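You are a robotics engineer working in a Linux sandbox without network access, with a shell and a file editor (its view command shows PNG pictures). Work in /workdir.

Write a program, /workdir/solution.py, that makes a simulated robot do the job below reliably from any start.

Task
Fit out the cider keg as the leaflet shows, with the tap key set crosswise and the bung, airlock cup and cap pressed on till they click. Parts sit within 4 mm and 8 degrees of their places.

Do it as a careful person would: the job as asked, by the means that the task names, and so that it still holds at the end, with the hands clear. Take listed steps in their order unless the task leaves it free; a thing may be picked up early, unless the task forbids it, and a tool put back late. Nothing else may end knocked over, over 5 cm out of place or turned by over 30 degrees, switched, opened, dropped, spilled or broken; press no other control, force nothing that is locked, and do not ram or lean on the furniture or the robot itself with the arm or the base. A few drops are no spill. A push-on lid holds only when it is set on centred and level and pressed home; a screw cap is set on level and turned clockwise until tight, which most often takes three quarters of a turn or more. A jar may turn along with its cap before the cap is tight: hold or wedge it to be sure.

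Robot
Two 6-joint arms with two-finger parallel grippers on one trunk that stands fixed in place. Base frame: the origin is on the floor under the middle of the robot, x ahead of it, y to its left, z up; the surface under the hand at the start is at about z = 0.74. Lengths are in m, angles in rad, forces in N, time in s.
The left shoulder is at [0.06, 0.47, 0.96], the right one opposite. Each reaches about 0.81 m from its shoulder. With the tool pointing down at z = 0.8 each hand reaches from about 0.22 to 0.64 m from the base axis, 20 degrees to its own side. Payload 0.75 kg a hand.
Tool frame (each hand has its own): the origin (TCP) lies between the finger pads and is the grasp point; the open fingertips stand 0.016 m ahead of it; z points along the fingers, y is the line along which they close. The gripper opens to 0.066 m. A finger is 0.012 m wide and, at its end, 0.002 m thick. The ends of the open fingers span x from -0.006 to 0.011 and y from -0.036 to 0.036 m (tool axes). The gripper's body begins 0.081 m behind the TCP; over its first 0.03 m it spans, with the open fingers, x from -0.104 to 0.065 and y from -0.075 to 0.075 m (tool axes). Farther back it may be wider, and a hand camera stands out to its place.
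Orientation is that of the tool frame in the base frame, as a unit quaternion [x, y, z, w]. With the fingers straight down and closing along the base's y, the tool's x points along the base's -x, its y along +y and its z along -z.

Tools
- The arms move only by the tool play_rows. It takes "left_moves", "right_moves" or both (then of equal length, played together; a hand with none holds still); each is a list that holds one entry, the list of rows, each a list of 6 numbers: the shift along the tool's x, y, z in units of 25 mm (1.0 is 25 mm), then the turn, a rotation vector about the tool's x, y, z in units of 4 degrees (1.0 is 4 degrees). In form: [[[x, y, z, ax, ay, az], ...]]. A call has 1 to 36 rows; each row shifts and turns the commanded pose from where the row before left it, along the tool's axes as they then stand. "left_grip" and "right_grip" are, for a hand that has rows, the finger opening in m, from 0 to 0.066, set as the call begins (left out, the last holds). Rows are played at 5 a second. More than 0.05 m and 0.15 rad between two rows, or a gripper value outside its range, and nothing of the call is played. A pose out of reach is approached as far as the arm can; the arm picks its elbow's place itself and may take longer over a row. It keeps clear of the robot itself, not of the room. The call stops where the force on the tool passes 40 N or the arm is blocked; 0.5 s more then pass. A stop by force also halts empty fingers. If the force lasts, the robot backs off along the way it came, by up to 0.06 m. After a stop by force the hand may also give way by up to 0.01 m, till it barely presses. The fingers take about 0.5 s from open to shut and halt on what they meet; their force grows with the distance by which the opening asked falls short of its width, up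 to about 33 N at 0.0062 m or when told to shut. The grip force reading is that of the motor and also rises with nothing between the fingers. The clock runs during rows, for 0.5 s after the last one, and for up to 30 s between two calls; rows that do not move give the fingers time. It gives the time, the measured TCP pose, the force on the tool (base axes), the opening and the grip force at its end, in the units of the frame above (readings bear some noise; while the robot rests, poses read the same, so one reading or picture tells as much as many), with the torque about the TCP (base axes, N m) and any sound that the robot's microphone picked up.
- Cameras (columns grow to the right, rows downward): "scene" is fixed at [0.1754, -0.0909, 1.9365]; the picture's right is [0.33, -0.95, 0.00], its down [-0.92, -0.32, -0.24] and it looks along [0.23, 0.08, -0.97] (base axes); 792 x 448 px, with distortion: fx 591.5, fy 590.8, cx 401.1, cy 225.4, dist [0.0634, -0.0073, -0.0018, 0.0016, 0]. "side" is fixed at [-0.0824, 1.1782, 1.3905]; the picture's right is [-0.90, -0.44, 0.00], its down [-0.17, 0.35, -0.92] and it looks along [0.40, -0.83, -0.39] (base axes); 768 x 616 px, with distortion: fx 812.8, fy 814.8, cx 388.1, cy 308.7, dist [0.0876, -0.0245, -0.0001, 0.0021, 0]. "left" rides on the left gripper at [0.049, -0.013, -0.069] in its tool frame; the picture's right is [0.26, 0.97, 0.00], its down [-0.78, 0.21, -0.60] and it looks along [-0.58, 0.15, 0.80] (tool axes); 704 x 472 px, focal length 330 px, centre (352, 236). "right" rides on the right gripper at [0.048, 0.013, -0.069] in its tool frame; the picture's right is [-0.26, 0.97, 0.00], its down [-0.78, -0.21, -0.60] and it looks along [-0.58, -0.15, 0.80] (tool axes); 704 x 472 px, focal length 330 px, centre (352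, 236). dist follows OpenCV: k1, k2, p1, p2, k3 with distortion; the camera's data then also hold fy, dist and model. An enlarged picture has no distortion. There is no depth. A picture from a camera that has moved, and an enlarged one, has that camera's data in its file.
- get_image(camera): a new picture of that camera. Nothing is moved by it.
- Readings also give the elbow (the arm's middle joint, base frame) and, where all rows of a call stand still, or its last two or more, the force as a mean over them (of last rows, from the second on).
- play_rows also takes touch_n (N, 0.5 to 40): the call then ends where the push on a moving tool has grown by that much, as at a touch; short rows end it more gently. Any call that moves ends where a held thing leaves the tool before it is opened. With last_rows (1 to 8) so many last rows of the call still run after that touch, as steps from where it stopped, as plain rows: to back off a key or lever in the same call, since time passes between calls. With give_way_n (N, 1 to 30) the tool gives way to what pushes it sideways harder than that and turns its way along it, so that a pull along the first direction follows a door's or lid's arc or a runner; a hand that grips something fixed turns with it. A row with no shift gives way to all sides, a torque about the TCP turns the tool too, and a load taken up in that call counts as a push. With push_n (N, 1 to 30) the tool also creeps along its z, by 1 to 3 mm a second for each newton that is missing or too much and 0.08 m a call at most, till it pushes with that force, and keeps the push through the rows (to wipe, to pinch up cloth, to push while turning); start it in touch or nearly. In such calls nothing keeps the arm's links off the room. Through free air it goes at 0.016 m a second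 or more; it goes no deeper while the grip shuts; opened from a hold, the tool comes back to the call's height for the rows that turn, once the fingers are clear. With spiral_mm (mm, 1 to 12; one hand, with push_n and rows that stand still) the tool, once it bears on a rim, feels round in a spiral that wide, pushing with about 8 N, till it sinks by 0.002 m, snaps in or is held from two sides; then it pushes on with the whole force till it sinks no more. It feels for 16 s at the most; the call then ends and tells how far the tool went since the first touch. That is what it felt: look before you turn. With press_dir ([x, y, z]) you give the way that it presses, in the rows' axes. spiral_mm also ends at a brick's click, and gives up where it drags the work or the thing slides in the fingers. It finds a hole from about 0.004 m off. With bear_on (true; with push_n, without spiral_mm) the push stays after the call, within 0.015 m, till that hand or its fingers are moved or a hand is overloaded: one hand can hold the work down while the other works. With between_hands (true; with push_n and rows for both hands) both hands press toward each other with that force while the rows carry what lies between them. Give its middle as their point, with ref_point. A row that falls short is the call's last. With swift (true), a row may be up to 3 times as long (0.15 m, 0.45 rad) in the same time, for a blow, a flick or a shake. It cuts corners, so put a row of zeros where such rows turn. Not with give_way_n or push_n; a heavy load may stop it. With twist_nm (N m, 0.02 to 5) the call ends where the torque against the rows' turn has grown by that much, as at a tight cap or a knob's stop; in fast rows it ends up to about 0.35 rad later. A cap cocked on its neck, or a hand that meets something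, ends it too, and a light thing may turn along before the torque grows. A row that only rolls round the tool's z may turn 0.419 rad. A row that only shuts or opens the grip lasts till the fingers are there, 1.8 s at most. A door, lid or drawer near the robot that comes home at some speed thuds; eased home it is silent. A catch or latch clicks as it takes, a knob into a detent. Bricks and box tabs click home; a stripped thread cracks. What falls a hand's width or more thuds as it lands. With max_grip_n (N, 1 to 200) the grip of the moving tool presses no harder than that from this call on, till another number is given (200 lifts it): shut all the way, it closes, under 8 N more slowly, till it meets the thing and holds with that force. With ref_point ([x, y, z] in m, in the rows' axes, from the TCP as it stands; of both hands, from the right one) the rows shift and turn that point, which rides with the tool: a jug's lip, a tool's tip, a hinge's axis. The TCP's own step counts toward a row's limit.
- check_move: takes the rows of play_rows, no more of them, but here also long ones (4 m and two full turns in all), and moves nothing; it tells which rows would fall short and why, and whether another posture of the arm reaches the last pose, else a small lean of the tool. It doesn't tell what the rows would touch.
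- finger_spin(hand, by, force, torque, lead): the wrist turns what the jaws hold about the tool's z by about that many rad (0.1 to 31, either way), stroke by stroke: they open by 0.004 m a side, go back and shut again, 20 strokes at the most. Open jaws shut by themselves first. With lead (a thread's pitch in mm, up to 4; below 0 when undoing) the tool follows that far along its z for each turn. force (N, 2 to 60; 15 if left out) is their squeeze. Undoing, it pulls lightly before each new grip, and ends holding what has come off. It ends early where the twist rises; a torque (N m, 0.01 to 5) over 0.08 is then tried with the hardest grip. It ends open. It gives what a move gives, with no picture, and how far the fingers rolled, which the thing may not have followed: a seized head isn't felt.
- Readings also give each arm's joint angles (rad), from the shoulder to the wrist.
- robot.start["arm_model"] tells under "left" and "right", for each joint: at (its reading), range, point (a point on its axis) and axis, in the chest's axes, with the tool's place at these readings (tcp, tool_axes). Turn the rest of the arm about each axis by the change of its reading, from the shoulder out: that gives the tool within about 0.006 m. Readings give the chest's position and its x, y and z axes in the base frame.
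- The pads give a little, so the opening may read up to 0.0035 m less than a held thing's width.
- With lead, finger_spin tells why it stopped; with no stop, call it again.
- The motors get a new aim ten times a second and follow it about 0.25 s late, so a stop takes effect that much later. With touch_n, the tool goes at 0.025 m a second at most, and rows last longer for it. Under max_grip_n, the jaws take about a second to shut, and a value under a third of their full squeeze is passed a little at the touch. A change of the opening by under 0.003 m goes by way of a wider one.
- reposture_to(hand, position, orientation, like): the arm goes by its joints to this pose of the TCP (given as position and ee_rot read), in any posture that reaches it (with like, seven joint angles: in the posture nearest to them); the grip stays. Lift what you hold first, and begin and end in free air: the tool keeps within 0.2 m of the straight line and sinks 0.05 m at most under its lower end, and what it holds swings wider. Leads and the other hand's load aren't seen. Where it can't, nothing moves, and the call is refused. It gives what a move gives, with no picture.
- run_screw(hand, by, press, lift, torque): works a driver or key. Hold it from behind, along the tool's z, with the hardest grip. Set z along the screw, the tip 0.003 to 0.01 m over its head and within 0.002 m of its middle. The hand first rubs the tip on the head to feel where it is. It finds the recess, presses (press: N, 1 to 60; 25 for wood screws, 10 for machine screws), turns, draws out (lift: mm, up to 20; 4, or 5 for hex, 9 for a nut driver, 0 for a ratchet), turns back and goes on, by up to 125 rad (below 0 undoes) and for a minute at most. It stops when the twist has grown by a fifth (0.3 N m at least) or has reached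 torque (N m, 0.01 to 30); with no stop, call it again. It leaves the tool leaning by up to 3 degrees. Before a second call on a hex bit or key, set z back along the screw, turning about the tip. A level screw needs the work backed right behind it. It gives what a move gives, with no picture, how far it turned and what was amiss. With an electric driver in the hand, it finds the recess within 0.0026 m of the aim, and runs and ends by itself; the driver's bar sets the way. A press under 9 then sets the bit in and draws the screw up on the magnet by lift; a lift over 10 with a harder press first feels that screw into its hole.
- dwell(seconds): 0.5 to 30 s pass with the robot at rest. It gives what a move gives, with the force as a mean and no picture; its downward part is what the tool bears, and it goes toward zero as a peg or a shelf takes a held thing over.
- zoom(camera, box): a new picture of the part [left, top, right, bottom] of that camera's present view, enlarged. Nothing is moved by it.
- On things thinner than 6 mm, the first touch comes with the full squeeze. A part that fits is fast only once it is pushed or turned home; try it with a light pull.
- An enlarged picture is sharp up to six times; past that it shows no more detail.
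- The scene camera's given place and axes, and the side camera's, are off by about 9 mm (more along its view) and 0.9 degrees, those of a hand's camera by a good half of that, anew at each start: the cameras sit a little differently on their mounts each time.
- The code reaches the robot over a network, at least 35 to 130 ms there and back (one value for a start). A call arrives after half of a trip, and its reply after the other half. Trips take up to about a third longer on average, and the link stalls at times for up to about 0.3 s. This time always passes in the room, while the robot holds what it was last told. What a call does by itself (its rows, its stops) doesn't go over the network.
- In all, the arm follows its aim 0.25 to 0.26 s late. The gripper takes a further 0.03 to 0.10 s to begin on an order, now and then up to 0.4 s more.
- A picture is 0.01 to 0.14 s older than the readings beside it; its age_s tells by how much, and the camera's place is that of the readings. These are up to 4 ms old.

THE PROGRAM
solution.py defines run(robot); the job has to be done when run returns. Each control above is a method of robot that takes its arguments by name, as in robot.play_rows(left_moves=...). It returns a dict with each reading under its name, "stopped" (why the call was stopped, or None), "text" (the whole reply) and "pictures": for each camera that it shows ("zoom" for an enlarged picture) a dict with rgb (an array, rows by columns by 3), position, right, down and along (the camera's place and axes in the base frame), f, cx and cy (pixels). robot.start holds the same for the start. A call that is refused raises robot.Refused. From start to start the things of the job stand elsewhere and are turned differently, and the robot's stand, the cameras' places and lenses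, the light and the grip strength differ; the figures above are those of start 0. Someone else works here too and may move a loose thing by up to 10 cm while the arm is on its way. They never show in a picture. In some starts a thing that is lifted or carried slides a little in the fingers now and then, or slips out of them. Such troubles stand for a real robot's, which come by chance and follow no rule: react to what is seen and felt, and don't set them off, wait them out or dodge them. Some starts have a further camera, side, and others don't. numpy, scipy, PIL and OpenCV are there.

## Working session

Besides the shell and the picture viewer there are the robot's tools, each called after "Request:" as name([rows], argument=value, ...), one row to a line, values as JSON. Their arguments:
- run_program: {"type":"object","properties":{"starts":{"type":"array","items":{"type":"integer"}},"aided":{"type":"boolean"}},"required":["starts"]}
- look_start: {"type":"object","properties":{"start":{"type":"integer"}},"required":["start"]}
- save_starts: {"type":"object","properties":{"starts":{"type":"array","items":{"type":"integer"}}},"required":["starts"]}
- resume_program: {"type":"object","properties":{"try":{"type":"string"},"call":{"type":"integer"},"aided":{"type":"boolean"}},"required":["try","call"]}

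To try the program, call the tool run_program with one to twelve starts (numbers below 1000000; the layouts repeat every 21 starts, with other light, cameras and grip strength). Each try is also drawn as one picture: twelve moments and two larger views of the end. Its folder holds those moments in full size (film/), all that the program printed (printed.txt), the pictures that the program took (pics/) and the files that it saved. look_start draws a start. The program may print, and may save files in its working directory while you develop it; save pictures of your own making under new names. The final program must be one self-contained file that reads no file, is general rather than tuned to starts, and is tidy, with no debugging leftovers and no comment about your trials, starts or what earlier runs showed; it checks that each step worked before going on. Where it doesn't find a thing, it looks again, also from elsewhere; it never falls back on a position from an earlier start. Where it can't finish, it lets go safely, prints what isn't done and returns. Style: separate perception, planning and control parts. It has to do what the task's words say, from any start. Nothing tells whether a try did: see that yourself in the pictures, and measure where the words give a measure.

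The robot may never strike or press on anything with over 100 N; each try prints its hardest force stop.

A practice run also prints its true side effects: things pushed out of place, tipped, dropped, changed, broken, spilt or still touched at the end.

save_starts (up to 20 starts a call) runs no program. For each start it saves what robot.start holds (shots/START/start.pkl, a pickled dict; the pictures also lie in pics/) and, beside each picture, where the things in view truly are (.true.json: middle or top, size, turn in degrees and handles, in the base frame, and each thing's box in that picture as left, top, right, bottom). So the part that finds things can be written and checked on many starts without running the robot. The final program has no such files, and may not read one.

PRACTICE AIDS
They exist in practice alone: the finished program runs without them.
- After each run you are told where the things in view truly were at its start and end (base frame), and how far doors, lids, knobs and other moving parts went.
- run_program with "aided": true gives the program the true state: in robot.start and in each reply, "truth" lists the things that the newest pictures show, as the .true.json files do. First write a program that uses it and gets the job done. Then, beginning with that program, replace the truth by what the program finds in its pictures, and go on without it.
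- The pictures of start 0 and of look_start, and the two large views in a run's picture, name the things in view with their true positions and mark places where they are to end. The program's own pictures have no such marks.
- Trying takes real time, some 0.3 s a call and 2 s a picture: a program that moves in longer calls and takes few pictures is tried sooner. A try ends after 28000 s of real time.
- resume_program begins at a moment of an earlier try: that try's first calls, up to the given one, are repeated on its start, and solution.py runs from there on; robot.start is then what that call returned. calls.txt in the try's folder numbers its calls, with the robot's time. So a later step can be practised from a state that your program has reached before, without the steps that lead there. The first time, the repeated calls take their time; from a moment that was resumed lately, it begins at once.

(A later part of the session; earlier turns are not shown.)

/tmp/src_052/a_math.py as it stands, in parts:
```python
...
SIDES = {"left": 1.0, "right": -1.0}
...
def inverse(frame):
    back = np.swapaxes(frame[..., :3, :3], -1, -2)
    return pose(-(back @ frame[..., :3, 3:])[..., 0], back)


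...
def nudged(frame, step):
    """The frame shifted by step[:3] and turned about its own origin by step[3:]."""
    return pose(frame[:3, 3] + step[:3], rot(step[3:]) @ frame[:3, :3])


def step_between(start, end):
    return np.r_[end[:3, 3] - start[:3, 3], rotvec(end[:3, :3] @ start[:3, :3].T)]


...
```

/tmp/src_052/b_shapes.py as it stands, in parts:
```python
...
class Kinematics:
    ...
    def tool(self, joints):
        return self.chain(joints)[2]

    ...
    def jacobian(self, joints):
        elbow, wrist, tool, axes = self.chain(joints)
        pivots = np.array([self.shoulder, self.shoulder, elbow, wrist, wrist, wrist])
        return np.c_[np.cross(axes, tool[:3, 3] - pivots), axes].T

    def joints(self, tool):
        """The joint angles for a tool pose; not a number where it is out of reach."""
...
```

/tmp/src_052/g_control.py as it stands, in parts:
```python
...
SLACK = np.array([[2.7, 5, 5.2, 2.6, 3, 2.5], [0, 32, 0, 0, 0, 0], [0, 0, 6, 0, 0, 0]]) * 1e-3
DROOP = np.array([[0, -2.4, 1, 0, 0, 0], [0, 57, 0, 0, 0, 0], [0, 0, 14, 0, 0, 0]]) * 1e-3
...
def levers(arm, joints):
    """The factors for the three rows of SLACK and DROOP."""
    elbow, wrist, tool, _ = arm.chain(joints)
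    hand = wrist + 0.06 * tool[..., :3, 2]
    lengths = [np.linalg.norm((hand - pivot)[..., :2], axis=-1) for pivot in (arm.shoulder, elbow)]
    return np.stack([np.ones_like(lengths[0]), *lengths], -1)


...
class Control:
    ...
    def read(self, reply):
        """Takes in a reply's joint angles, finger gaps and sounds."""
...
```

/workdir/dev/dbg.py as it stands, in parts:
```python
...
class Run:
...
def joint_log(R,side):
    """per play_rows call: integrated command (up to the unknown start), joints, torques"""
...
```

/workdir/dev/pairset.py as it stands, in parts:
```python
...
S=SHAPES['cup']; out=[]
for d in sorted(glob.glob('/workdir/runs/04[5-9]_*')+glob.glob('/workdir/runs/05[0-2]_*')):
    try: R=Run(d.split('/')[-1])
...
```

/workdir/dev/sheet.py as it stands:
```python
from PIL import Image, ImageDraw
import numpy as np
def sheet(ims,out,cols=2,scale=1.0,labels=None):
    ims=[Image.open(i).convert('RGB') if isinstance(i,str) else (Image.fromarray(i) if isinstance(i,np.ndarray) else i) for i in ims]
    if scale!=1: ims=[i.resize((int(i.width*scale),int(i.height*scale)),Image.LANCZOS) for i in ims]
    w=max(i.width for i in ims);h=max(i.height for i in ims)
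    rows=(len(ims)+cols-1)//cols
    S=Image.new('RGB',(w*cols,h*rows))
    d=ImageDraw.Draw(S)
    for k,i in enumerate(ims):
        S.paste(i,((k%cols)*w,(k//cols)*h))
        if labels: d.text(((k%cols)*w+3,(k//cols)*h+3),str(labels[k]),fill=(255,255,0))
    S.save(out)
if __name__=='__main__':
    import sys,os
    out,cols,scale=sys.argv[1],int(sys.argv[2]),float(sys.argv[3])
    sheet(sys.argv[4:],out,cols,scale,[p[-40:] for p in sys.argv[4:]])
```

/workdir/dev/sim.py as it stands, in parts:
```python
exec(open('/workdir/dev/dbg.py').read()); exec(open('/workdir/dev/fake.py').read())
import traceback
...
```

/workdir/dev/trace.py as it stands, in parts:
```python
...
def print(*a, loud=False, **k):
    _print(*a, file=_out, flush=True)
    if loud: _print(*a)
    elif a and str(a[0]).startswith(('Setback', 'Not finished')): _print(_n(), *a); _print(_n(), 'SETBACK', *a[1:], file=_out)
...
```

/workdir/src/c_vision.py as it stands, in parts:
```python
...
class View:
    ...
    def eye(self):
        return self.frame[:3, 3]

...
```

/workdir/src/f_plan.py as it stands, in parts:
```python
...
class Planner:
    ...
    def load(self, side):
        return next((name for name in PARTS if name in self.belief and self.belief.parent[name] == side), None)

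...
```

```bash
cd /workdir && cat > /tmp/t8.py <<'E'
exec(open('/workdir/dev/dbg.py').read())
SEQ=[]
for d in sorted(glob.glob('/workdir/runs/05[0-2]_*')):
    R=Run(d.split('/')[-1]); mv={m['call']:m for m in R.T['moves']}
    for side in SIDES:
        A,L=joint_log(R,side); L=[l for l in L if l['n']]
        if any(l['stopped'] for l in L): L=L[:[bool(l['stopped']) for l in L].index(True)]
        qs=np.array([l['q'] for l in L]); Cs=np.array([l['C'] for l in L]); want=A.tool(qs-levers(A,qs)@DROOP)
        C0=want[0]@inverse(Cs[0])
        for _ in range(4):
            st=np.array([step_between(np.eye(4),w@inverse(c)@inverse(C0)) for w,c in zip(want,Cs)]); C0=nudged(np.eye(4),np.median(st,0))@C0
        seq=[]
        for l in L:
            a=A.joints(C0@np.array(l['Cs'])); lv=levers(A,np.nan_to_num(a))
            seq.append(dict(aims=a+lv@DROOP,slack=lv@SLACK,q=l['q'],free=l['call'] in mv and mv[l['call']]['free'],J=A.jacobian(l['q'])[:3],call=l['call']))
        SEQ.append((R.n,side,seq))
pickle.dump(SEQ,open('/tmp/seq.pkl','wb'))
E
python /tmp/t8.py; cat > /tmp/t9.py <<'E'
import pickle,numpy as np
np.set_printoptions(precision=2,suppress=True,linewidth=200)
SEQ=pickle.load(open('/tmp/seq.pkl','rb'))
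def run(lam0,sd_lam,noise=1.5e-3,walk=(0.7e-3,8e-3),lamwalk=0.0,old=False,show=False):
    err=[];lams=[];ej=[]
    for n,side,seq in SEQ:
        x=np.stack([np.zeros(6),np.array(lam0,float)*np.ones(6)],1); P=np.zeros((6,2,2)); P[:,0,0]=5e-3**2; P[:,1,1]=np.array(sd_lam)**2; q=seq[0]['q']
        for s in seq[1:]:
            if not np.isfinite(s['aims']).all(): q=s['q']; P[:,0,0]+=5e-3**2; continue
            p=q.copy(); sg=np.zeros(6)
            for a,sl in zip(s['aims']+x[:,0],s['slack']*x[:,1]):
                new=np.clip(p,a-sl,a+sl); sg=np.where(new!=p,np.sign(new-p),sg); p=new
            inn=s['q']-p; size=min(np.abs(s['q']-q).max(),1); P[:,0,0]+=walk[0]**2+walk[1]**2*size; P[:,1,1]+=lamwalk**2*size
            if s['free']:
                if size<0.06 and np.abs(inn).max()<0.04: err.append(s['J']@inn*1e3); ej.append(inn*1e3)
                if old: x[:,0]+=inn-np.clip((0.55-0.4*size)*inn,-.003,.003)
                else:
                    sg=np.where(sg==0,np.sign(inn)*(abs(inn)>3e-4),sg); H=np.stack([np.ones(6),-sg*s['slack'][-1]],1)
                    PH=np.einsum('jab,jb->ja',P,H); S=(PH*H).sum(1)+noise**2; K=PH/S[:,None]*(sg!=0)[:,None]
                    x+=K*inn[:,None]; P-=K[:,:,None]*PH[:,None,:]; x[:,1]=np.clip(x[:,1],0.1,2)
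            q=s['q']
        lams.append(x[:,1])
    e=np.linalg.norm(err,axis=1)
    if show: print(np.percentile(lams,[10,50,90],0))
    return np.percentile(e,[50,90,99]),np.sqrt(np.mean(np.square(ej),0)),len(e)
if __name__=='__main__':
    print('old',run(1,0,old=True))
    for l in (0.7,0.85,1.15): print('old',l,run(l,0,old=True))
    print('kf fixed',run(1,0))
    print('kf adapt',run(1,0.25,show=True))
    print('kf adapt walk',run(1,0.25,lamwalk=0.1,show=True))
E
python /tmp/t9.py
```

```text
old (array([1.49, 3.26, 6.93]), array([2.16, 3.05, 6.53, 4.52, 5.21, 4.92]), 1595)
old 0.7 (array([ 2.03,  6.7 , 11.12]), array([2.  , 6.26, 6.52, 4.41, 5.18, 4.87]), 1594)
old 0.85 (array([1.64, 3.89, 7.55]), array([2.15, 3.93, 6.46, 4.45, 5.17, 4.88]), 1595)
old 1.15 (array([1.78, 4.66, 8.58]), array([2.25, 3.96, 6.8 , 4.63, 5.29, 5.  ]), 1595)
kf fixed (array([1.51, 3.37, 6.42]), array([1.96, 3.19, 6.31, 4.74, 5.29, 4.97]), 1593)
[[0.8  0.92 0.71 0.6  0.77 0.52]
 [1.   0.97 0.97 0.82 1.01 0.87]
 [1.3  1.03 1.22 1.1  1.31 1.16]]
kf adapt (array([1.51, 3.28, 6.8 ]), array([1.95, 3.24, 6.19, 4.71, 5.29, 4.96]), 1593)
[[0.74 0.69 0.51 0.45 0.63 0.31]
 [0.99 0.91 0.98 0.67 1.01 0.84]
 [1.55 1.06 1.38 1.13 1.44 1.23]]
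kf adapt walk (array([1.64, 3.71, 7.81]), array([1.91, 3.56, 6.32, 4.71, 5.33, 4.98]), 1593)
```

```bash
cd /workdir; wc -l src/*.py; cat src/g_control.py
```

```text
   245 src/a_math.py
   180 src/b_shapes.py
   271 src/c_vision.py
   111 src/d_belief.py
   395 src/e_sight.py
   497 src/f_plan.py
   178 src/g_control.py
   577 src/h_job.py
  2454 total


# ======================================================================================
# Control: moving soft arms that have friction in their joints
# ======================================================================================

# Each joint's friction and the droop under the arm's weight (rad): a fixed part, and parts
# for each metre that the hand lies out from the shoulder and from the elbow.
SLACK = np.array([[2.7, 5, 5.2, 2.6, 3, 2.5], [0, 32, 0, 0, 0, 0], [0, 0, 6, 0, 0, 0]]) * 1e-3
DROOP = np.array([[0, -2.4, 1, 0, 0, 0], [0, 57, 0, 0, 0, 0], [0, 0, 14, 0, 0, 0]]) * 1e-3
# Each joint's stiffness (N m / rad), and the paces, as the way gone in a row.
STIFFNESS = np.array([75, 190, 400, 18, 65, 18])
FAST, SLOW, GENTLE = 32 * MM, 10 * MM, 4 * MM
MOST_ROWS, HARDEST_PUSH = 36, 33
SHOULDER = np.arange(6) == 1


class Setback(Exception):
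    """A step did not work out."""


def rows_through(tools):
    """The rows that lead the tool through the poses; long steps are split."""
    rows = []
    for start, end in zip(tools, tools[1:]):
        step = step_between(np.eye(4), inverse(start) @ end)
        count = 1 + int(max(np.linalg.norm(step[:3]) / 0.048, np.linalg.norm(step[3:]) / 0.145))
        for done in range(count):
            shift = rot(-step[3:] * done / count) @ step[:3]
            rows.append((np.r_[shift / (25 * MM), step[3:] / (4 * DEG)] / count).tolist())
    return rows


def levers(arm, joints):
    """The factors for the three rows of SLACK and DROOP."""
    elbow, wrist, tool, _ = arm.chain(joints)
    hand = wrist + 0.06 * tool[..., :3, 2]
    lengths = [np.linalg.norm((hand - pivot)[..., :2], axis=-1) for pivot in (arm.shoulder, elbow)]
    return np.stack([np.ones_like(lengths[0]), *lengths], -1)


def paced(arm, path, pace):
    """Postures along a path, one for each row, that start and end softly."""
    tools = arm.tool(path)
    shifts = np.linalg.norm(np.diff(tools[:, :3, 3], axis=0), axis=1)
    turns = np.maximum(Rotation.from_matrix(inverse(tools[:-1])[:, :3, :3] @ tools[1:, :3, :3]).magnitude(),
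                       np.abs(np.diff(path, axis=0)).max(1))
    gone = np.r_[0, np.cumsum(np.maximum(shifts, 0.27 * turns) + 1e-9)]
    count = int(gone[-1] / pace) + 3
    speeds = np.minimum(np.minimum(np.arange(1, count + 1) / 2, np.arange(count, 0, -1) / 3), 1)
    marks = np.cumsum(speeds) / speeds.sum() * gone[-1]
    return np.stack([np.interp(marks, gone, column) for column in path.T], -1)


class Control:
    """Drives the arms and keeps the belief's readings up to date.

    A joint moves only once its aim leads it by its SLACK. The robot doesn't tell its aim, so
    that is reckoned from the rows and corrected by where the joints come to rest.
    snaps, pops and thuds count the catches heard to take, those heard to come loose, and falls.
    """

    def __init__(self, robot, belief):
        self.robot, self.belief = robot, belief
        self.snaps = self.pops = self.thuds = 0
        self.read(robot.start)
        self.aim = dict(belief.joints)

    def read(self, reply):
        """Takes in a reply's joint angles, finger gaps and sounds."""
        self.reply = reply
        for side in SIDES:
            self.belief.joints[side] = np.array(reply[side + "_joint angles"])[MOVING_JOINTS]
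            self.belief.opening[side] = reply[side + "_finger_gap"]
        heard = str(reply.get("heard"))
        self.snaps += heard.count("snap") + heard.count("click")
        self.pops += heard.count("pop")
        self.thuds += heard.count("thud")

    def play(self, side, aims, **options):
        """Leads the arm's aim through the joint angles."""
        arm, joints = self.belief.arms[side], np.vstack([self.aim[side], aims])
        rows = rows_through(arm.tool(joints - levers(arm, joints) @ DROOP))
        for first in range(0, len(rows), MOST_ROWS):
            self.read(self.robot.play_rows(**{side + "_moves": [rows[first:first + MOST_ROWS]]}, **options))
            if self.reply["stopped"]:
                self.aim[side] = self.belief.joints[side] + levers(arm, self.belief.joints[side]) @ DROOP
                raise Setback(f"the {side} arm was stopped: {self.reply['stopped']}")
        self.aim[side] = aims[-1]

    def follow(self, side, path, pace, free=True):
        """Moves along a path of true joint angles; free is False where the hand may touch something."""
        arm = self.belief.arms[side]
        last = expected = self.belief.joints[side]
        lead, aims, postures = self.aim[side] - last, [], paced(arm, path, pace) - self.belief.value[side]
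        for joints, slack in zip(postures, levers(arm, postures) @ SLACK):
            lead = np.clip(lead + 8 * (joints - last), -slack, slack)
            aims.append(joints + lead)
            last, expected = joints, np.clip(expected, aims[-1] - slack, aims[-1] + slack)
        self.play(side, aims)
        size, surprise = min(np.abs(path[-1] - path[0]).max(), 1), self.belief.joints[side] - expected
        if free:
            self.aim[side] = self.aim[side] + surprise - np.clip((0.55 - 0.4 * size) * surprise, -0.003, 0.003)
        self.belief.loosen(side, np.eye(6) * (0.0006 * size) ** 2)

    def line(self, side, goal, pace=SLOW, free=True):
        """Moves the tool straight to a pose. Returns the step by which it fell short."""
        arm, start = self.belief.arms[side], self.belief[side]
        step = step_between(start, goal)
        path = arm.joints(np.array([nudged(start, share * step) for share in np.linspace(0, 1, 13)]))
        if not arm.ease(path[1:]).min() > -0.05 or np.abs(np.diff(path, axis=0)).max() > 0.4:
            raise Setback(f"the {side} arm doesn't reach")
        self.follow(side, path, pace, free)
        return step_between(self.belief[side], goal)

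    def settle(self, side, goal, within, pace=SLOW):
        """Moves the tool to a pose through free air, till it is there to within a distance."""
        for upright in (0.5, 0.33, 0.25, 0.2, 0.2, 0.2):
            short = self.line(side, goal, pace)
            if np.linalg.norm(short[:3] * [1, 1, upright]) < within and np.linalg.norm(short[3:]) < 12 * within:
                return
        if np.linalg.norm(short[:3]) > 2 * within + 3 * MM:
            raise Setback(f"the {side} hand is held up")

    def drag(self, side, goal):
        """Moves a heavy thing; the hand aims past the goal by as much as it lags."""
        lag = np.zeros(6)
        for _ in range(3):
            self.line(side, nudged(goal, lag), GENTLE, free=False)
            short = step_between(self.belief[side], goal)
            if np.linalg.norm(short[:2]) < 6 * MM:
                break
            lag[:2] += 0.8 * short[:2]

    def yield_per_newton(self, side, point):
        """How far each joint's aim must lead for a point of the hand to bear down with one newton."""
        jacobian = self.belief.arms[side].jacobian(self.belief.joints[side] + self.belief.value[side])
        return jacobian.T @ np.r_[-UP, np.cross(point - self.belief[side][:3, 3], -UP)] / STIFFNESS

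    def push(self, side, point, forces):
        """Bears down at a point with each force in turn till a catch takes, then eases off."""
        snaps = self.snaps
        for force in forces:
            joints, give = self.belief.joints[side], force * self.yield_per_newton(side, point)
            slack = levers(self.belief.arms[side], joints) @ SLACK
            goal = joints + give + np.clip(3 * give, -slack, slack)
            self.play(side, np.linspace(self.aim[side], goal, 4)[[1, 2, 3, 3]])
            if self.snaps > snaps or np.linalg.norm(self.reply[side + "_contact_force"]) > HARDEST_PUSH:
                break

    def tap(self, side, level, force):
        """Lowers the fingertips on to a level face, presses with one short stroke and lifts them.

        Only the shoulder moves, so that they push straight down; the other joints are braced.
        The way down shows by how much its aim has to lead it. If a catch takes on the way
        down, the stroke is left out.
        """
        arm, start, snaps = self.belief.arms[side], self.belief.joints[side], self.snaps
        slack, tip = SHOULDER * (levers(arm, start) @ SLACK), apply(self.belief[side], FINGERTIP)
        sink = SHOULDER / np.linalg.norm((tip - arm.shoulder)[:2])
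        self.play(side, start + slack + np.outer([0, 0.5, 1], sink * max(tip[2] - level - 2.5 * MM, 1 * MM)))
        tip = apply(self.belief[side], FINGERTIP)
        touch = np.where(SHOULDER, self.aim[side] + sink * (tip[2] - level), self.belief.joints[side])
        stroke = touch + np.outer([0, 0.5, 1, 1], force * self.yield_per_newton(side, tip))
        self.play(side, [*(stroke if self.snaps == snaps else []), start - slack - sink * 10 * MM])

    def relax(self, side):
        """Takes the aim back to where the joints are, so that the hand stops pressing."""
        self.play(side, np.linspace(self.aim[side], self.belief.joints[side], 3)[1:])

    def grip(self, side, opening):
        """Opens or shuts the fingers, and eases them off if they open against something. Returns their gap."""
        for blocked in (False, False, True):
            asked = max(self.belief.opening[side] - 3.5 * MM, 0) if blocked else opening
            self.play(side, [self.aim[side]], **{side + "_grip": float(asked)})
            if self.belief.opening[side] > opening - 4 * MM:
                break
        return self.belief.opening[side]
```

```bash
cd /workdir; cat src/h_job.py
```

```text
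# ======================================================================================
# The job
# ======================================================================================

SURVEY = ["keg", "leaflet", "tall block", "low block", "key", "bung", "cap", "bell", "thermometer", "cup"]
ATTEMPTS, ENTRY = 10, 8 * MM

# The forces (N) tried in turn with a part in the fingers, and with the fingertips on it.
PRESSES, TAPS = (6, 10, 14, 18, 22, 26), (4, 8, 12, 16, 20)

# How far a thing may be from where it is believed: after the fingers shut on it, after it
# was carried or pressed, after it was let go in its seat, and after it stood unwatched.
GRASPED = spread((1.0 * MM, 0.3 * MM, 1.0 * MM), (1.5 * DEG, 2.5 * DEG, 1.5 * DEG))
CARRIED = spread((2.0 * MM, 0.2 * MM, 2.0 * MM), (0.7 * DEG, 3 * DEG, 0.7 * DEG))
SEATED = spread((0.4 * MM, 0.4 * MM, 3 * MM), (1 * DEG, 1 * DEG, 3 * DEG))
LATCHED = spread((0.3 * MM, 0.3 * MM, 0.7 * MM), (0.5 * DEG, 0.5 * DEG, 3 * DEG))
TURNED = spread((1 * MM, 1 * MM, 0), (0, 0, 4 * DEG))
UNWATCHED = spread((0.5 * MM, 0.5 * MM, 0), (0, 0, 0.1 * DEG))


class Job:
    """Does the steps of the job. Each one that doesn't work out raises a Setback.

    held: the choice of hand and grip for the part in a hand. shoved: how far the robot has moved the keg.
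    taken, clicked, jammed: the parts that were handled, those heard to latch, and those pressed in vain.
    doubted: the things to look for anew.
    """

    def __init__(self, robot):
        self.belief = Belief({side: Kinematics(side, robot.start) for side in SIDES})
        self.control = Control(robot, self.belief)
        self.sight = Sight(robot, self.belief)
        self.planner = Planner(self.belief)
        self.refusal = robot.Refused
        self.held, self.shoved = None, np.eye(4)
        self.taken, self.clicked, self.jammed, self.doubted = set(), set(), set(), set()

    # ----- getting about -----

    def travel(self, side, goal, wanted=35 * MM):
        path = None if goal is None else self.planner.path(side, goal, self.belief.opening[side], wanted)
        if path is None:
            raise Setback(f"there is no free way for the {side} arm")
        self.control.follow(side, path, FAST)

    def park(self, side):
        tool = pose((0.25, 0.62 * SIDES[side], 1.08), leaning(0.6 * SIDES[side], 0))
        if np.linalg.norm(self.belief[side][:3, 3] - tool[:3, 3]) > 0.05:
            self.travel(side, self.belief.arms[side].joints(tool))

    def park_both(self):
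        for side in SIDES:
            self.park(side)

    def set_fingers(self, side, opening):
        """Opens or shuts an empty hand, elsewhere if there is no room for that here."""
        if self.planner.elbow_room(side, opening) < 8 * MM:
            self.park(side)
        self.control.grip(side, opening)

    def approach(self, side, tool_at, look, last):
        """Brings the tool in along tool_at(distance), looking again at each stage."""
        distances = np.array([15, 35, 55, 80, 110]) * MM
        self.travel(side, self.planner.farthest_clear(side, [tool_at(distance) for distance in distances]))
        for distance in (55 * MM, 20 * MM):
            if np.linalg.norm(self.belief[side][:3, 3] - tool_at(0)[:3, 3]) > distance + 10 * MM:
                look()
                self.control.line(side, tool_at(distance))
        look()
        self.control.settle(side, tool_at(last), 1.0 * MM)

    # ----- finding things -----

    def watch(self, side, name, later=()):
        """Brings an empty hand to where its camera sees a part well. False if there is no such place."""
        for posture in self.planner.watching(side, name, later):
            path = self.planner.path(side, posture, self.belief.opening[side], 50 * MM)
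            if path is not None:
                self.control.follow(side, path, FAST)
                return True
        return False

    def inspect(self, name):
        """Looks for a part in its seat, with a hand's camera if one gets there. False if it isn't there."""
        seat = SEATS[name]
        if seat.base not in self.belief:
            return False
        frames = [shifted(seat.frame, share * seat.depth * UP) @ turn
                  for share in (0, 0.4) for turn in (KEY_TURNS if name == "key" else KEY_TURNS[:1])]
        frames += [self.belief.value[name]] if self.on_seat(name) else []
        self.belief.put(name, seat.frame, ASKEW, seat.base)
        camera = next((side for side in SIDES if self.planner.load(side) is None and self.watch(side, name)), "scene")
        self.sight.measure(self.sight.view(camera), "keg")
        found = self.sight.search_on(camera, name, seat.base, frames, ASKEW + TURNED)
        self.park_both()
        return found

    def search(self, view, name):
        """Looks for a thing on the table, and for the key also in and on its block. False if it isn't there."""
        self.belief.drop(name)
        if name == "key":
            heights, doubt = ((0, 8, 16), IN_HOLE + ASKEW) if name in self.taken else ((0,), IN_HOLE)
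            holes = np.vstack([shifted(KEY_HOLES, height * MM * UP) for height in heights])
            if self.sight.search_on(view.camera, name, "tall block", holes, doubt):
                return True
        return self.sight.search(view, name)

    def find(self, view, name):
        """Looks for a thing anew; for a part that has been handled, also in its seat."""
        if not self.on_seat(name):
            if not self.search(view, name) and name in self.taken:
                self.inspect(name)
        elif not self.inspect(name):
            self.clicked.discard(name)
            self.search(view, name)

    def accounted_for(self, name):
        """Whether a thing is known to be in a hand, latched, or shut in under the cap."""
        latched = (name in self.clicked or name == "bell" and "cap" in self.clicked) and not self.any_loose()
        return latched or name in self.belief and self.belief.parent[name] in SIDES

    def missing(self):
        return [name for name in SURVEY if name not in self.belief.value]

    def survey(self):
        """Parks the arms and makes sure of everything with the scene camera."""
        self.park_both()
        view = self.sight.view("scene")
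        for name in SURVEY:
            if name in self.doubted or name in self.missing():
                self.find(view, name)
            elif name in self.belief and not self.accounted_for(name) and self.sight.check("scene", name) is False:
                self.find(view, name)
        self.doubted.clear()

    def search_by_hand(self):
        """Looks for what is missing with the hands' cameras, first where the scene camera can't see.

        If a thing is found nowhere else, the places that were given up get another chance.
        """
        points = np.mgrid[0.22:0.84:0.03, -0.6:0.61:0.03, 0:1].reshape(3, -1).T + (TABLE_Z + 20 * MM) * UP
        doubts = np.where(self.sight.in_view("scene", points, self.belief), 1.0, 10.0)
        for side in 3 * [side for side in SIDES if self.planner.load(side) is None]:
            if not self.missing():
                return
            odds = doubts * (points[:, 1] * SIDES[side] > -0.15)
            targets = self.planner.random.choice(points, 8, p=odds / odds.sum())
            postures = np.vstack([self.planner.viewpoints(side, point, (0.25, 0.4))[:60:10] for point in targets])
            if len(postures):
                seen = np.array([self.sight.in_view(side, points, self.belief.posed(side, joints))
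                                 for joints in postures])
                best = np.argmax(seen @ doubts)
                doubts[seen[best]] *= 0.1
                self.travel(side, postures[best], 50 * MM)
                view = self.sight.view(side)
                for name in self.missing():
                    self.search(view, name)
                self.park(side)
        for name in self.missing():
            self.sight.refuted[name].clear()

    def need(self, *names):
        for name in names:
            if name not in self.belief:
                raise Setback(f"the {name} is not to be seen")

    def lose(self, name, complaint="is not where it was"):
        """Raises a setback, and has the thing looked for anew."""
        if not self.accounted_for(name):
            self.doubted.add(name)
            self.sight.refuted[name].append(apply(self.belief[name], SHAPES[name].middle))
        raise Setback(f"the {name} {complaint}")

    def glance(self, side, name):
        """Measures a thing with a hand's camera on the way to it. A clear one may only show from above."""
        if self.sight.check(side, name) is False:
            self.belief.loosen(side, 0.04 * JOINT_ERRORS)
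            if self.sight.check(side, name) is False and not (SHAPES[name].clear and self.sight.check("scene", name)):
                self.lose(name)

    def calibrate(self, side):
        """Learns the arm's errors from views of its own fingers and of the keg."""
        self.need("keg")
        mounted = self.sight.measure_fingers(self.sight.view(side))
        postures = self.planner.viewpoints(side, apply(self.belief["keg"], (0, 0, 0.12)), (0.24, 0.4))
        if not len(postures):
            raise Setback(f"the {side} hand can't look at the keg")
        for count in range(5):
            self.travel(side, self.planner.least_known(side, postures, "keg") if count else postures[0], 50 * MM)
            view = self.sight.view(side)
            mounted = mounted or self.sight.measure_fingers(view)
            if not self.sight.measure(view, "keg"):
                raise Setback("the keg is not where it was")
        self.park(side)
        if not mounted:
            raise Setback(f"the {side} camera doesn't show its fingers")

    # ----- bringing things within reach -----

    def shove_keg(self, trouble):
        """Pushes the keg with the fingertips if that lessens trouble(planner, straying). False if it doesn't."""
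        belief, home = self.belief, self.belief["keg"] @ inverse(self.shoved)
        choice = self.planner.shoving(lambda planner: trouble(planner, straying(inverse(home) @ planner.belief["keg"])))
        side = choice.side
        if side is None:
            return False
        self.park(other(side))
        self.set_fingers(side, 0)
        self.approach(side, lambda back: backed(belief["keg"] @ choice.frame, back),
                      lambda: self.glance(side, "keg"), 0)
        belief.value["keg"] = belief["keg"] @ choice.move
        self.shoved = self.shoved @ choice.move
        self.doubted.add("keg")
        self.control.drag(side, belief["keg"] @ choice.frame)
        self.control.relax(side)
        self.control.line(side, backed(belief[side], STAND_OFF))
        self.survey()
        self.need("keg")
        self.shoved = inverse(home) @ belief["keg"]
        return True

    def turn_key(self):
        """Turns the key in its block if it can then be taken with a better grip."""
        choice, belief = self.planner.key_turning(), self.belief
        side = choice.side
        if side is None:
            return
        self.park(other(side))
        self.close_on("key", choice, lambda: self.glance(side, "key"))
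        held = inverse(belief["key"]) @ belief[side]
        belief.loosen("key", TURNED)
        self.control.line(side, belief["key"] @ choice.move @ held, GENTLE, free=False)
        self.control.relax(side)
        turn = heading_of(inverse(belief["key"]) @ belief[side] @ inverse(held))
        belief.value["key"] = belief.value["key"] @ pose(rotation=rot_about(2, turn))
        self.control.grip(side, choice.opening)
        self.control.line(side, backed(belief[side], STAND_OFF))
        self.glance(side, "key")

    def bring_in_reach(self, name):
        """Makes ready for a part: clears a propped thermometer away, shoves the keg, turns the key."""
        if self.planner.propped("thermometer") and self.planner.picking("thermometer").side:
            self.pick("thermometer")
            self.set_down()
        for _ in range(3):
            self.need(name)
            if self.planner.in_reach(name):
                break
            if not self.shove_keg(lambda planner, stray: planner.picking(name).cost + stray + 5 * (stray > 1)):
                break
        self.need(name)
        if self.belief.parent[name] == "tall block" and self.belief[name][2, 2] > 0.9:
            self.turn_key()

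    def put_keg_back(self):
        for _ in range(3):
            if straying(self.shoved) <= 1 or not self.shove_keg(lambda planner, stray: 10 * stray):
                break

    # ----- taking a part -----

    def close_on(self, name, choice, look):
        """Brings a hand to a part and shuts it; the gap that is left has to match the grip."""
        side = choice.side
        self.set_fingers(side, choice.opening)
        self.approach(side, lambda back: backed(self.belief[name] @ choice.frame, back), look, 0)
        if abs(self.control.grip(side, 0) - choice.grip.width + 1.5 * MM) > 4.5 * MM:
            self.lose(name, "was missed by the fingers")

    def grasp(self, name, choice):
        side, belief = choice.side, self.belief
        self.close_on(name, choice, lambda: self.glance(side, name))
        held = inverse(belief[side]) @ belief[name]
        belief.put(name, shifted(held, [0, -(held @ choice.frame)[1, 3], 0]), np.zeros((6, 6)), side)
        belief.loosen(name, GRASPED, PAD)
        self.held = choice
        self.taken.add(name)
        self.jammed.discard(name)

    def pick(self, name):
        """Takes a part and lifts it clear."""
        choice = self.planner.picking(name)
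        if choice.grip is None:
            self.lose(name, "can't be taken")
        side = choice.side
        self.park(other(side))
        rise = LIFT + (SEATS[name].depth if self.belief.parent[name] else 0)
        self.grasp(name, choice)
        self.control.line(side, shifted(self.belief[side], rise * UP))
        self.sight.track(side, name)

    def pass_over(self, name):
        """Gives the part in a hand to the other hand."""
        giver, width = self.held.side, self.held.grip.width
        offer, choice = self.planner.meeting(name, giver, width)
        if choice is None:
            raise Setback(f"the {name} can't be handed over")
        self.travel(giver, self.belief.arms[giver].joints(offer))
        self.control.relax(giver)
        self.belief.loosen(name, CARRIED, PAD)
        self.grasp(name, choice)
        self.control.grip(giver, min(width + 2 * ROOMS[1], WIDEST))
        self.control.line(giver, backed(self.belief[giver], STAND_OFF))
        self.sight.track(choice.side, name)

    def set_down(self):
        """Puts the part in the hand on a free spot of the table."""
        side, name = self.held.side, self.planner.load(self.held.side)
        choice = self.planner.setting_down(side, name, self.held.grip.width)
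        if choice.side is None:
            raise Setback(f"there is no room to put the {name} down")
        self.park(other(side))
        self.approach(side, lambda above: shifted(choice.frame, above * UP), lambda: self.sight.track(side, name), 0)
        self.held = None
        self.belief.put(name, self.belief[name], ASKEW)
        self.doubted.add(name)
        self.control.grip(side, choice.opening)
        self.control.line(side, backed(self.belief[side], STAND_OFF))
        self.survey()

    # ----- fitting a part -----

    def look(self, side, name):
        """Measures the keg, the part's seat and the part."""
        if self.planner.load(side) == name:
            self.belief.loosen(name, CARRIED, PAD)
        unseen = self.sight.confirm(side, list(dict.fromkeys(("keg", SEATS[name].base, name))))
        if "keg" in unseen:
            self.lose("keg")
        if name in unseen and name not in self.clicked and not self.sight.track(side, name):
            self.lose(name)

    def offset(self, name):
        """A part's pose in the frame of its seat."""
        return inverse(self.belief[SEATS[name].base] @ SEATS[name].frame) @ self.belief[name]

    def on_seat(self, name):
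        return name in SEATS and name in self.belief and self.belief.parent[name] == SEATS[name].base

    def seated(self, name):
        """Whether a part is in its seat, with at most the pressing left to do."""
        if not self.on_seat(name):
            return False
        offset = self.offset(name)
        highest = SEATS[name].depth + 2 * MM if SEATS[name].clicks else 3 * MM
        turned = name == "key" and abs(np.sin(heading_of(offset))) > np.sin(5.5 * DEG)
        aside, tilt = (4.5 * MM, COCKED) if name == "cap" and name not in self.jammed else (3 * MM, LEVEL)
        return (np.hypot(*offset[:2, 3]) < aside and offset[2, 3] < highest and not turned
                and angle_between(offset[:3, 2], UP) < tilt)

    def done(self, name):
        return name in self.clicked if SEATS[name].clicks else self.seated(name)

    def line_up(self, side, name, tool_at):
        """Brings a part just over its seat, with the other hand's camera watching."""
        last = tool_at(SEATS[name].fall - SEATS[name].depth)
        self.park(other(side))
        self.belief.loosen("keg", UNWATCHED)
        self.approach(side, tool_at, lambda: self.look(side, name), 15 * MM)
        for again in (False, True):
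            if not again or self.sight.unsure(name, "keg"):
                if self.watch(other(side), name, (last, backed(last, STAND_OFF))):
                    self.look(side, name)

    def sunk(self, side, name, depth):
        """Whether the part in a hand is seen to be so far into its seat."""
        self.look(side, name)
        return self.offset(name)[2, 3] < SEATS[name].depth - depth

    def enter(self, side, name, tool_at):
        """Lowers a part's end into the mouth of its seat, and tries again if it stops on the rim."""
        way = SEATS[name].depth - SEATS[name].fall
        for _ in range(3):
            self.control.settle(side, tool_at(4 * MM), 1 * MM)
            self.control.line(side, tool_at(-min(ENTRY, way)), GENTLE, free=False)
            if way < ENTRY or self.sunk(side, name, 2 * MM):
                return
            self.control.line(side, tool_at(14 * MM), free=False)
            self.look(side, name)
        raise Setback(f"the {name} doesn't go in")

    def insert(self, name, choice):
        """Sets the part in the hand into its seat, lets it go and looks at it there."""
        side, seat, belief, control = choice.side, SEATS[name], self.belief, self.control
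        spin, way = choice.frame @ belief.value[name], seat.depth - seat.fall

        def tool_at(above):
            return shifted(belief[seat.base] @ seat.frame @ spin @ inverse(belief.value[name]),
                           (seat.depth + above) * UP)

        self.line_up(side, name, tool_at)
        snaps, thuds = control.snaps, control.thuds
        self.enter(side, name, tool_at)
        with contextlib.suppress(Setback):
            if way > ENTRY and control.snaps == snaps:
                control.line(side, tool_at(-way), GENTLE, free=False)
            if not seat.fall and control.snaps == snaps:
                control.push(side, belief[name][:3, 3], PRESSES if seat.clicks else PRESSES[:1])
        if not seat.fall:
            control.relax(side)
        if way > ENTRY and control.snaps == snaps and not self.sunk(side, name, 0.3 * seat.depth):
            raise Setback(f"the {name} is stuck")
        if name == "bell" and self.offset(name)[2, 3] < 0.5 * seat.fall:
            control.line(side, tool_at(-way), GENTLE)  # any lower, the fingers would open inside the cup
        self.held, opening = None, self.planner.parting(side, name, self.held.grip)
        self.take_as_seated(name, SEATED)
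        self.let_go(side, name, opening, snaps)
        if control.thuds > thuds:
            belief.drop(name)
            raise Setback(f"the {name} has fallen")
        self.look(side, name)

    def let_go(self, side, name, opening, snaps):
        self.control.grip(side, opening)
        self.note_click(name, snaps)
        self.control.line(side, backed(self.belief[side], STAND_OFF))

    def take_as_seated(self, name, doubt):
        turn = pose(rotation=rot_about(2, heading_of(self.offset(name))))
        self.belief.put(name, SEATS[name].frame @ turn, doubt, SEATS[name].base)

    def note_click(self, name, snaps):
        """Credits the part with a catch that was heard since the count of snaps stood so."""
        heard = self.control.snaps > snaps or self.control.snaps - self.control.pops > len(self.clicked)
        if heard and SEATS[name].clicks and name not in self.clicked:
            self.clicked.add(name)
            self.take_as_seated(name, LATCHED)

    def tap(self, name):
        """Presses a part home with the fingertips."""
        choice, belief = self.planner.tapping(name), self.belief
        side, snaps = choice.side, self.control.snaps
        if side is None:
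            raise Setback(f"no hand can press the {name}")
        self.park(other(side))
        self.set_fingers(side, 0)
        self.approach(side, lambda above: shifted(belief[name] @ choice.frame, above * UP),
                      lambda: self.look(side, name), 0)
        for force in TAPS:
            if self.control.snaps == snaps:
                self.control.settle(side, belief[name] @ choice.frame, 2 * MM)
            if self.control.snaps == snaps:
                self.control.tap(side, apply(belief[name] @ choice.frame, FINGERTIP)[2] - HOVER + 0.8 * MM, force)
        self.note_click(name, snaps)
        self.control.line(side, shifted(belief[side], 25 * MM * UP))

    def press(self, name):
        """Grips a part that is in its seat and presses it home."""
        choice = self.planner.holding(name)
        side, snaps = choice.side, self.control.snaps
        if side is None:
            raise Setback(f"no hand can press the {name}")
        self.park(other(side))
        self.close_on(name, choice, lambda: self.look(side, name))
        with contextlib.suppress(Setback):
            if self.control.snaps == snaps:
                self.control.push(side, self.belief[name][:3, 3], PRESSES[:3] if name in self.clicked else PRESSES)
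        self.control.relax(side)
        self.let_go(side, name, choice.opening, snaps)

    def any_loose(self):
        return self.control.snaps - self.control.pops < len(self.clicked)

    def secure(self):
        """Presses home again what was heard to come loose; it is most often the lowest catch."""
        for name in ("bung", "cup", "bung", "cap", "bung"):
            if name in self.clicked and self.any_loose():
                (self.press if SEATS[name].hold else self.tap)(name)
        if self.any_loose():
            raise Setback("a part has come loose")

    def fit(self, name):
        """Does what is left to do for a part: taking it, setting it in, pressing it home."""
        seat = SEATS[name]
        if self.held and self.planner.load(self.held.side) != name:
            self.set_down()
        self.need("keg", seat.base)
        if self.on_seat(name) and not self.seated(name):
            self.inspect(name)
        if not self.seated(name):
            if self.held is None:
                self.secure()
                self.bring_in_reach(name)
                self.pick(name)
            self.insert(name, self.ready_grip(name))
            if not self.seated(name):
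                raise Setback(f"the {name} doesn't sit right")
        if not self.done(name):
            self.secure()
            (self.tap if seat.fall else self.press)(name)
            if not self.done(name):
                self.jammed.add(name)
                self.lose(name, "doesn't click")

    def ready_grip(self, name):
        """Passes the part between the hands till one of them can fit it."""
        for _ in range(4):
            side, grip = self.held.side, self.held.grip
            choice = self.planner.fitting(side, name, inverse(self.belief.value[name]), grip.width)
            if grip.fits and np.isfinite(choice.cost):
                return choice
            self.pass_over(name)
        raise Setback(f"no hand can fit the {name}")

    # ----- the whole job -----

    def fit_all(self, names):
        """Fits those of the parts that aren't in place, and makes sure that all of them then are."""
        for name in names:
            if not self.done(name):
                self.fit(name)
        self.need("keg")
        self.put_keg_back()
        self.secure()
        self.survey()
        if self.any_loose() or not all(map(self.done, names)):
            raise Setback("a part is no longer in its place")

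    def get_clear(self):
        """Draws both hands back from whatever they touch."""
        belief, control = self.belief, self.control
        if self.held and belief.opening[self.held.side] < self.held.grip.width - 4.5 * MM:
            belief.drop(self.planner.load(self.held.side))
            self.held = None
        for side in sorted(SIDES, key=lambda side: self.planner.load(side) is not None):
            if self.planner.load(side) is None:
                control.grip(side, min(belief.opening[side] + 2 * ROOMS[1], WIDEST))
            for _ in range(3):
                if self.planner.elbow_room(side, belief.opening[side]) < 25 * MM:
                    with contextlib.suppress(Setback):
                        control.line(side, shifted(belief[side], 30 * MM * UP) if self.planner.load(side)
                                     else backed(belief[side], 30 * MM), free=False)

    def attempt(self, step, *arguments):
        """Does a step. After a setback it looks afresh; after every third, it also takes the part anew."""
        for setbacks in range(ATTEMPTS):
            try:
                if setbacks:
                    self.get_clear()
                    self.survey()
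                    if self.held and setbacks % 3 == 0:
                        self.set_down()
                    self.search_by_hand()
                return step(*arguments)
            except (Setback, self.refusal) as setback:
                print("Setback:", setback)
        raise Setback("too many setbacks")

    def work(self):
        self.attempt(self.survey)
        for side in SIDES:
            self.attempt(self.calibrate, side)
        self.attempt(self.search_by_hand)
        for count in range(1, len(PARTS) + 1):
            self.attempt(self.fit_all, PARTS[:count])

    def give_up(self, reason):
        """Sets down what is held, gets the hands clear and tells what isn't done."""
        for _ in range(3):
            with contextlib.suppress(Setback, self.refusal):
                self.get_clear()
                if self.held:
                    self.set_down()
                self.park_both()
                break
        undone = [f"the {name} is not fitted" for name in PARTS if not self.done(name)]
        print(f"Not finished ({reason}):", "; ".join(undone + ["a catch is loose"] * self.any_loose()))


def run(robot):
    job = Job(robot)
    try:
        job.work()
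    except Exception as reason:
        job.give_up(reason)
```

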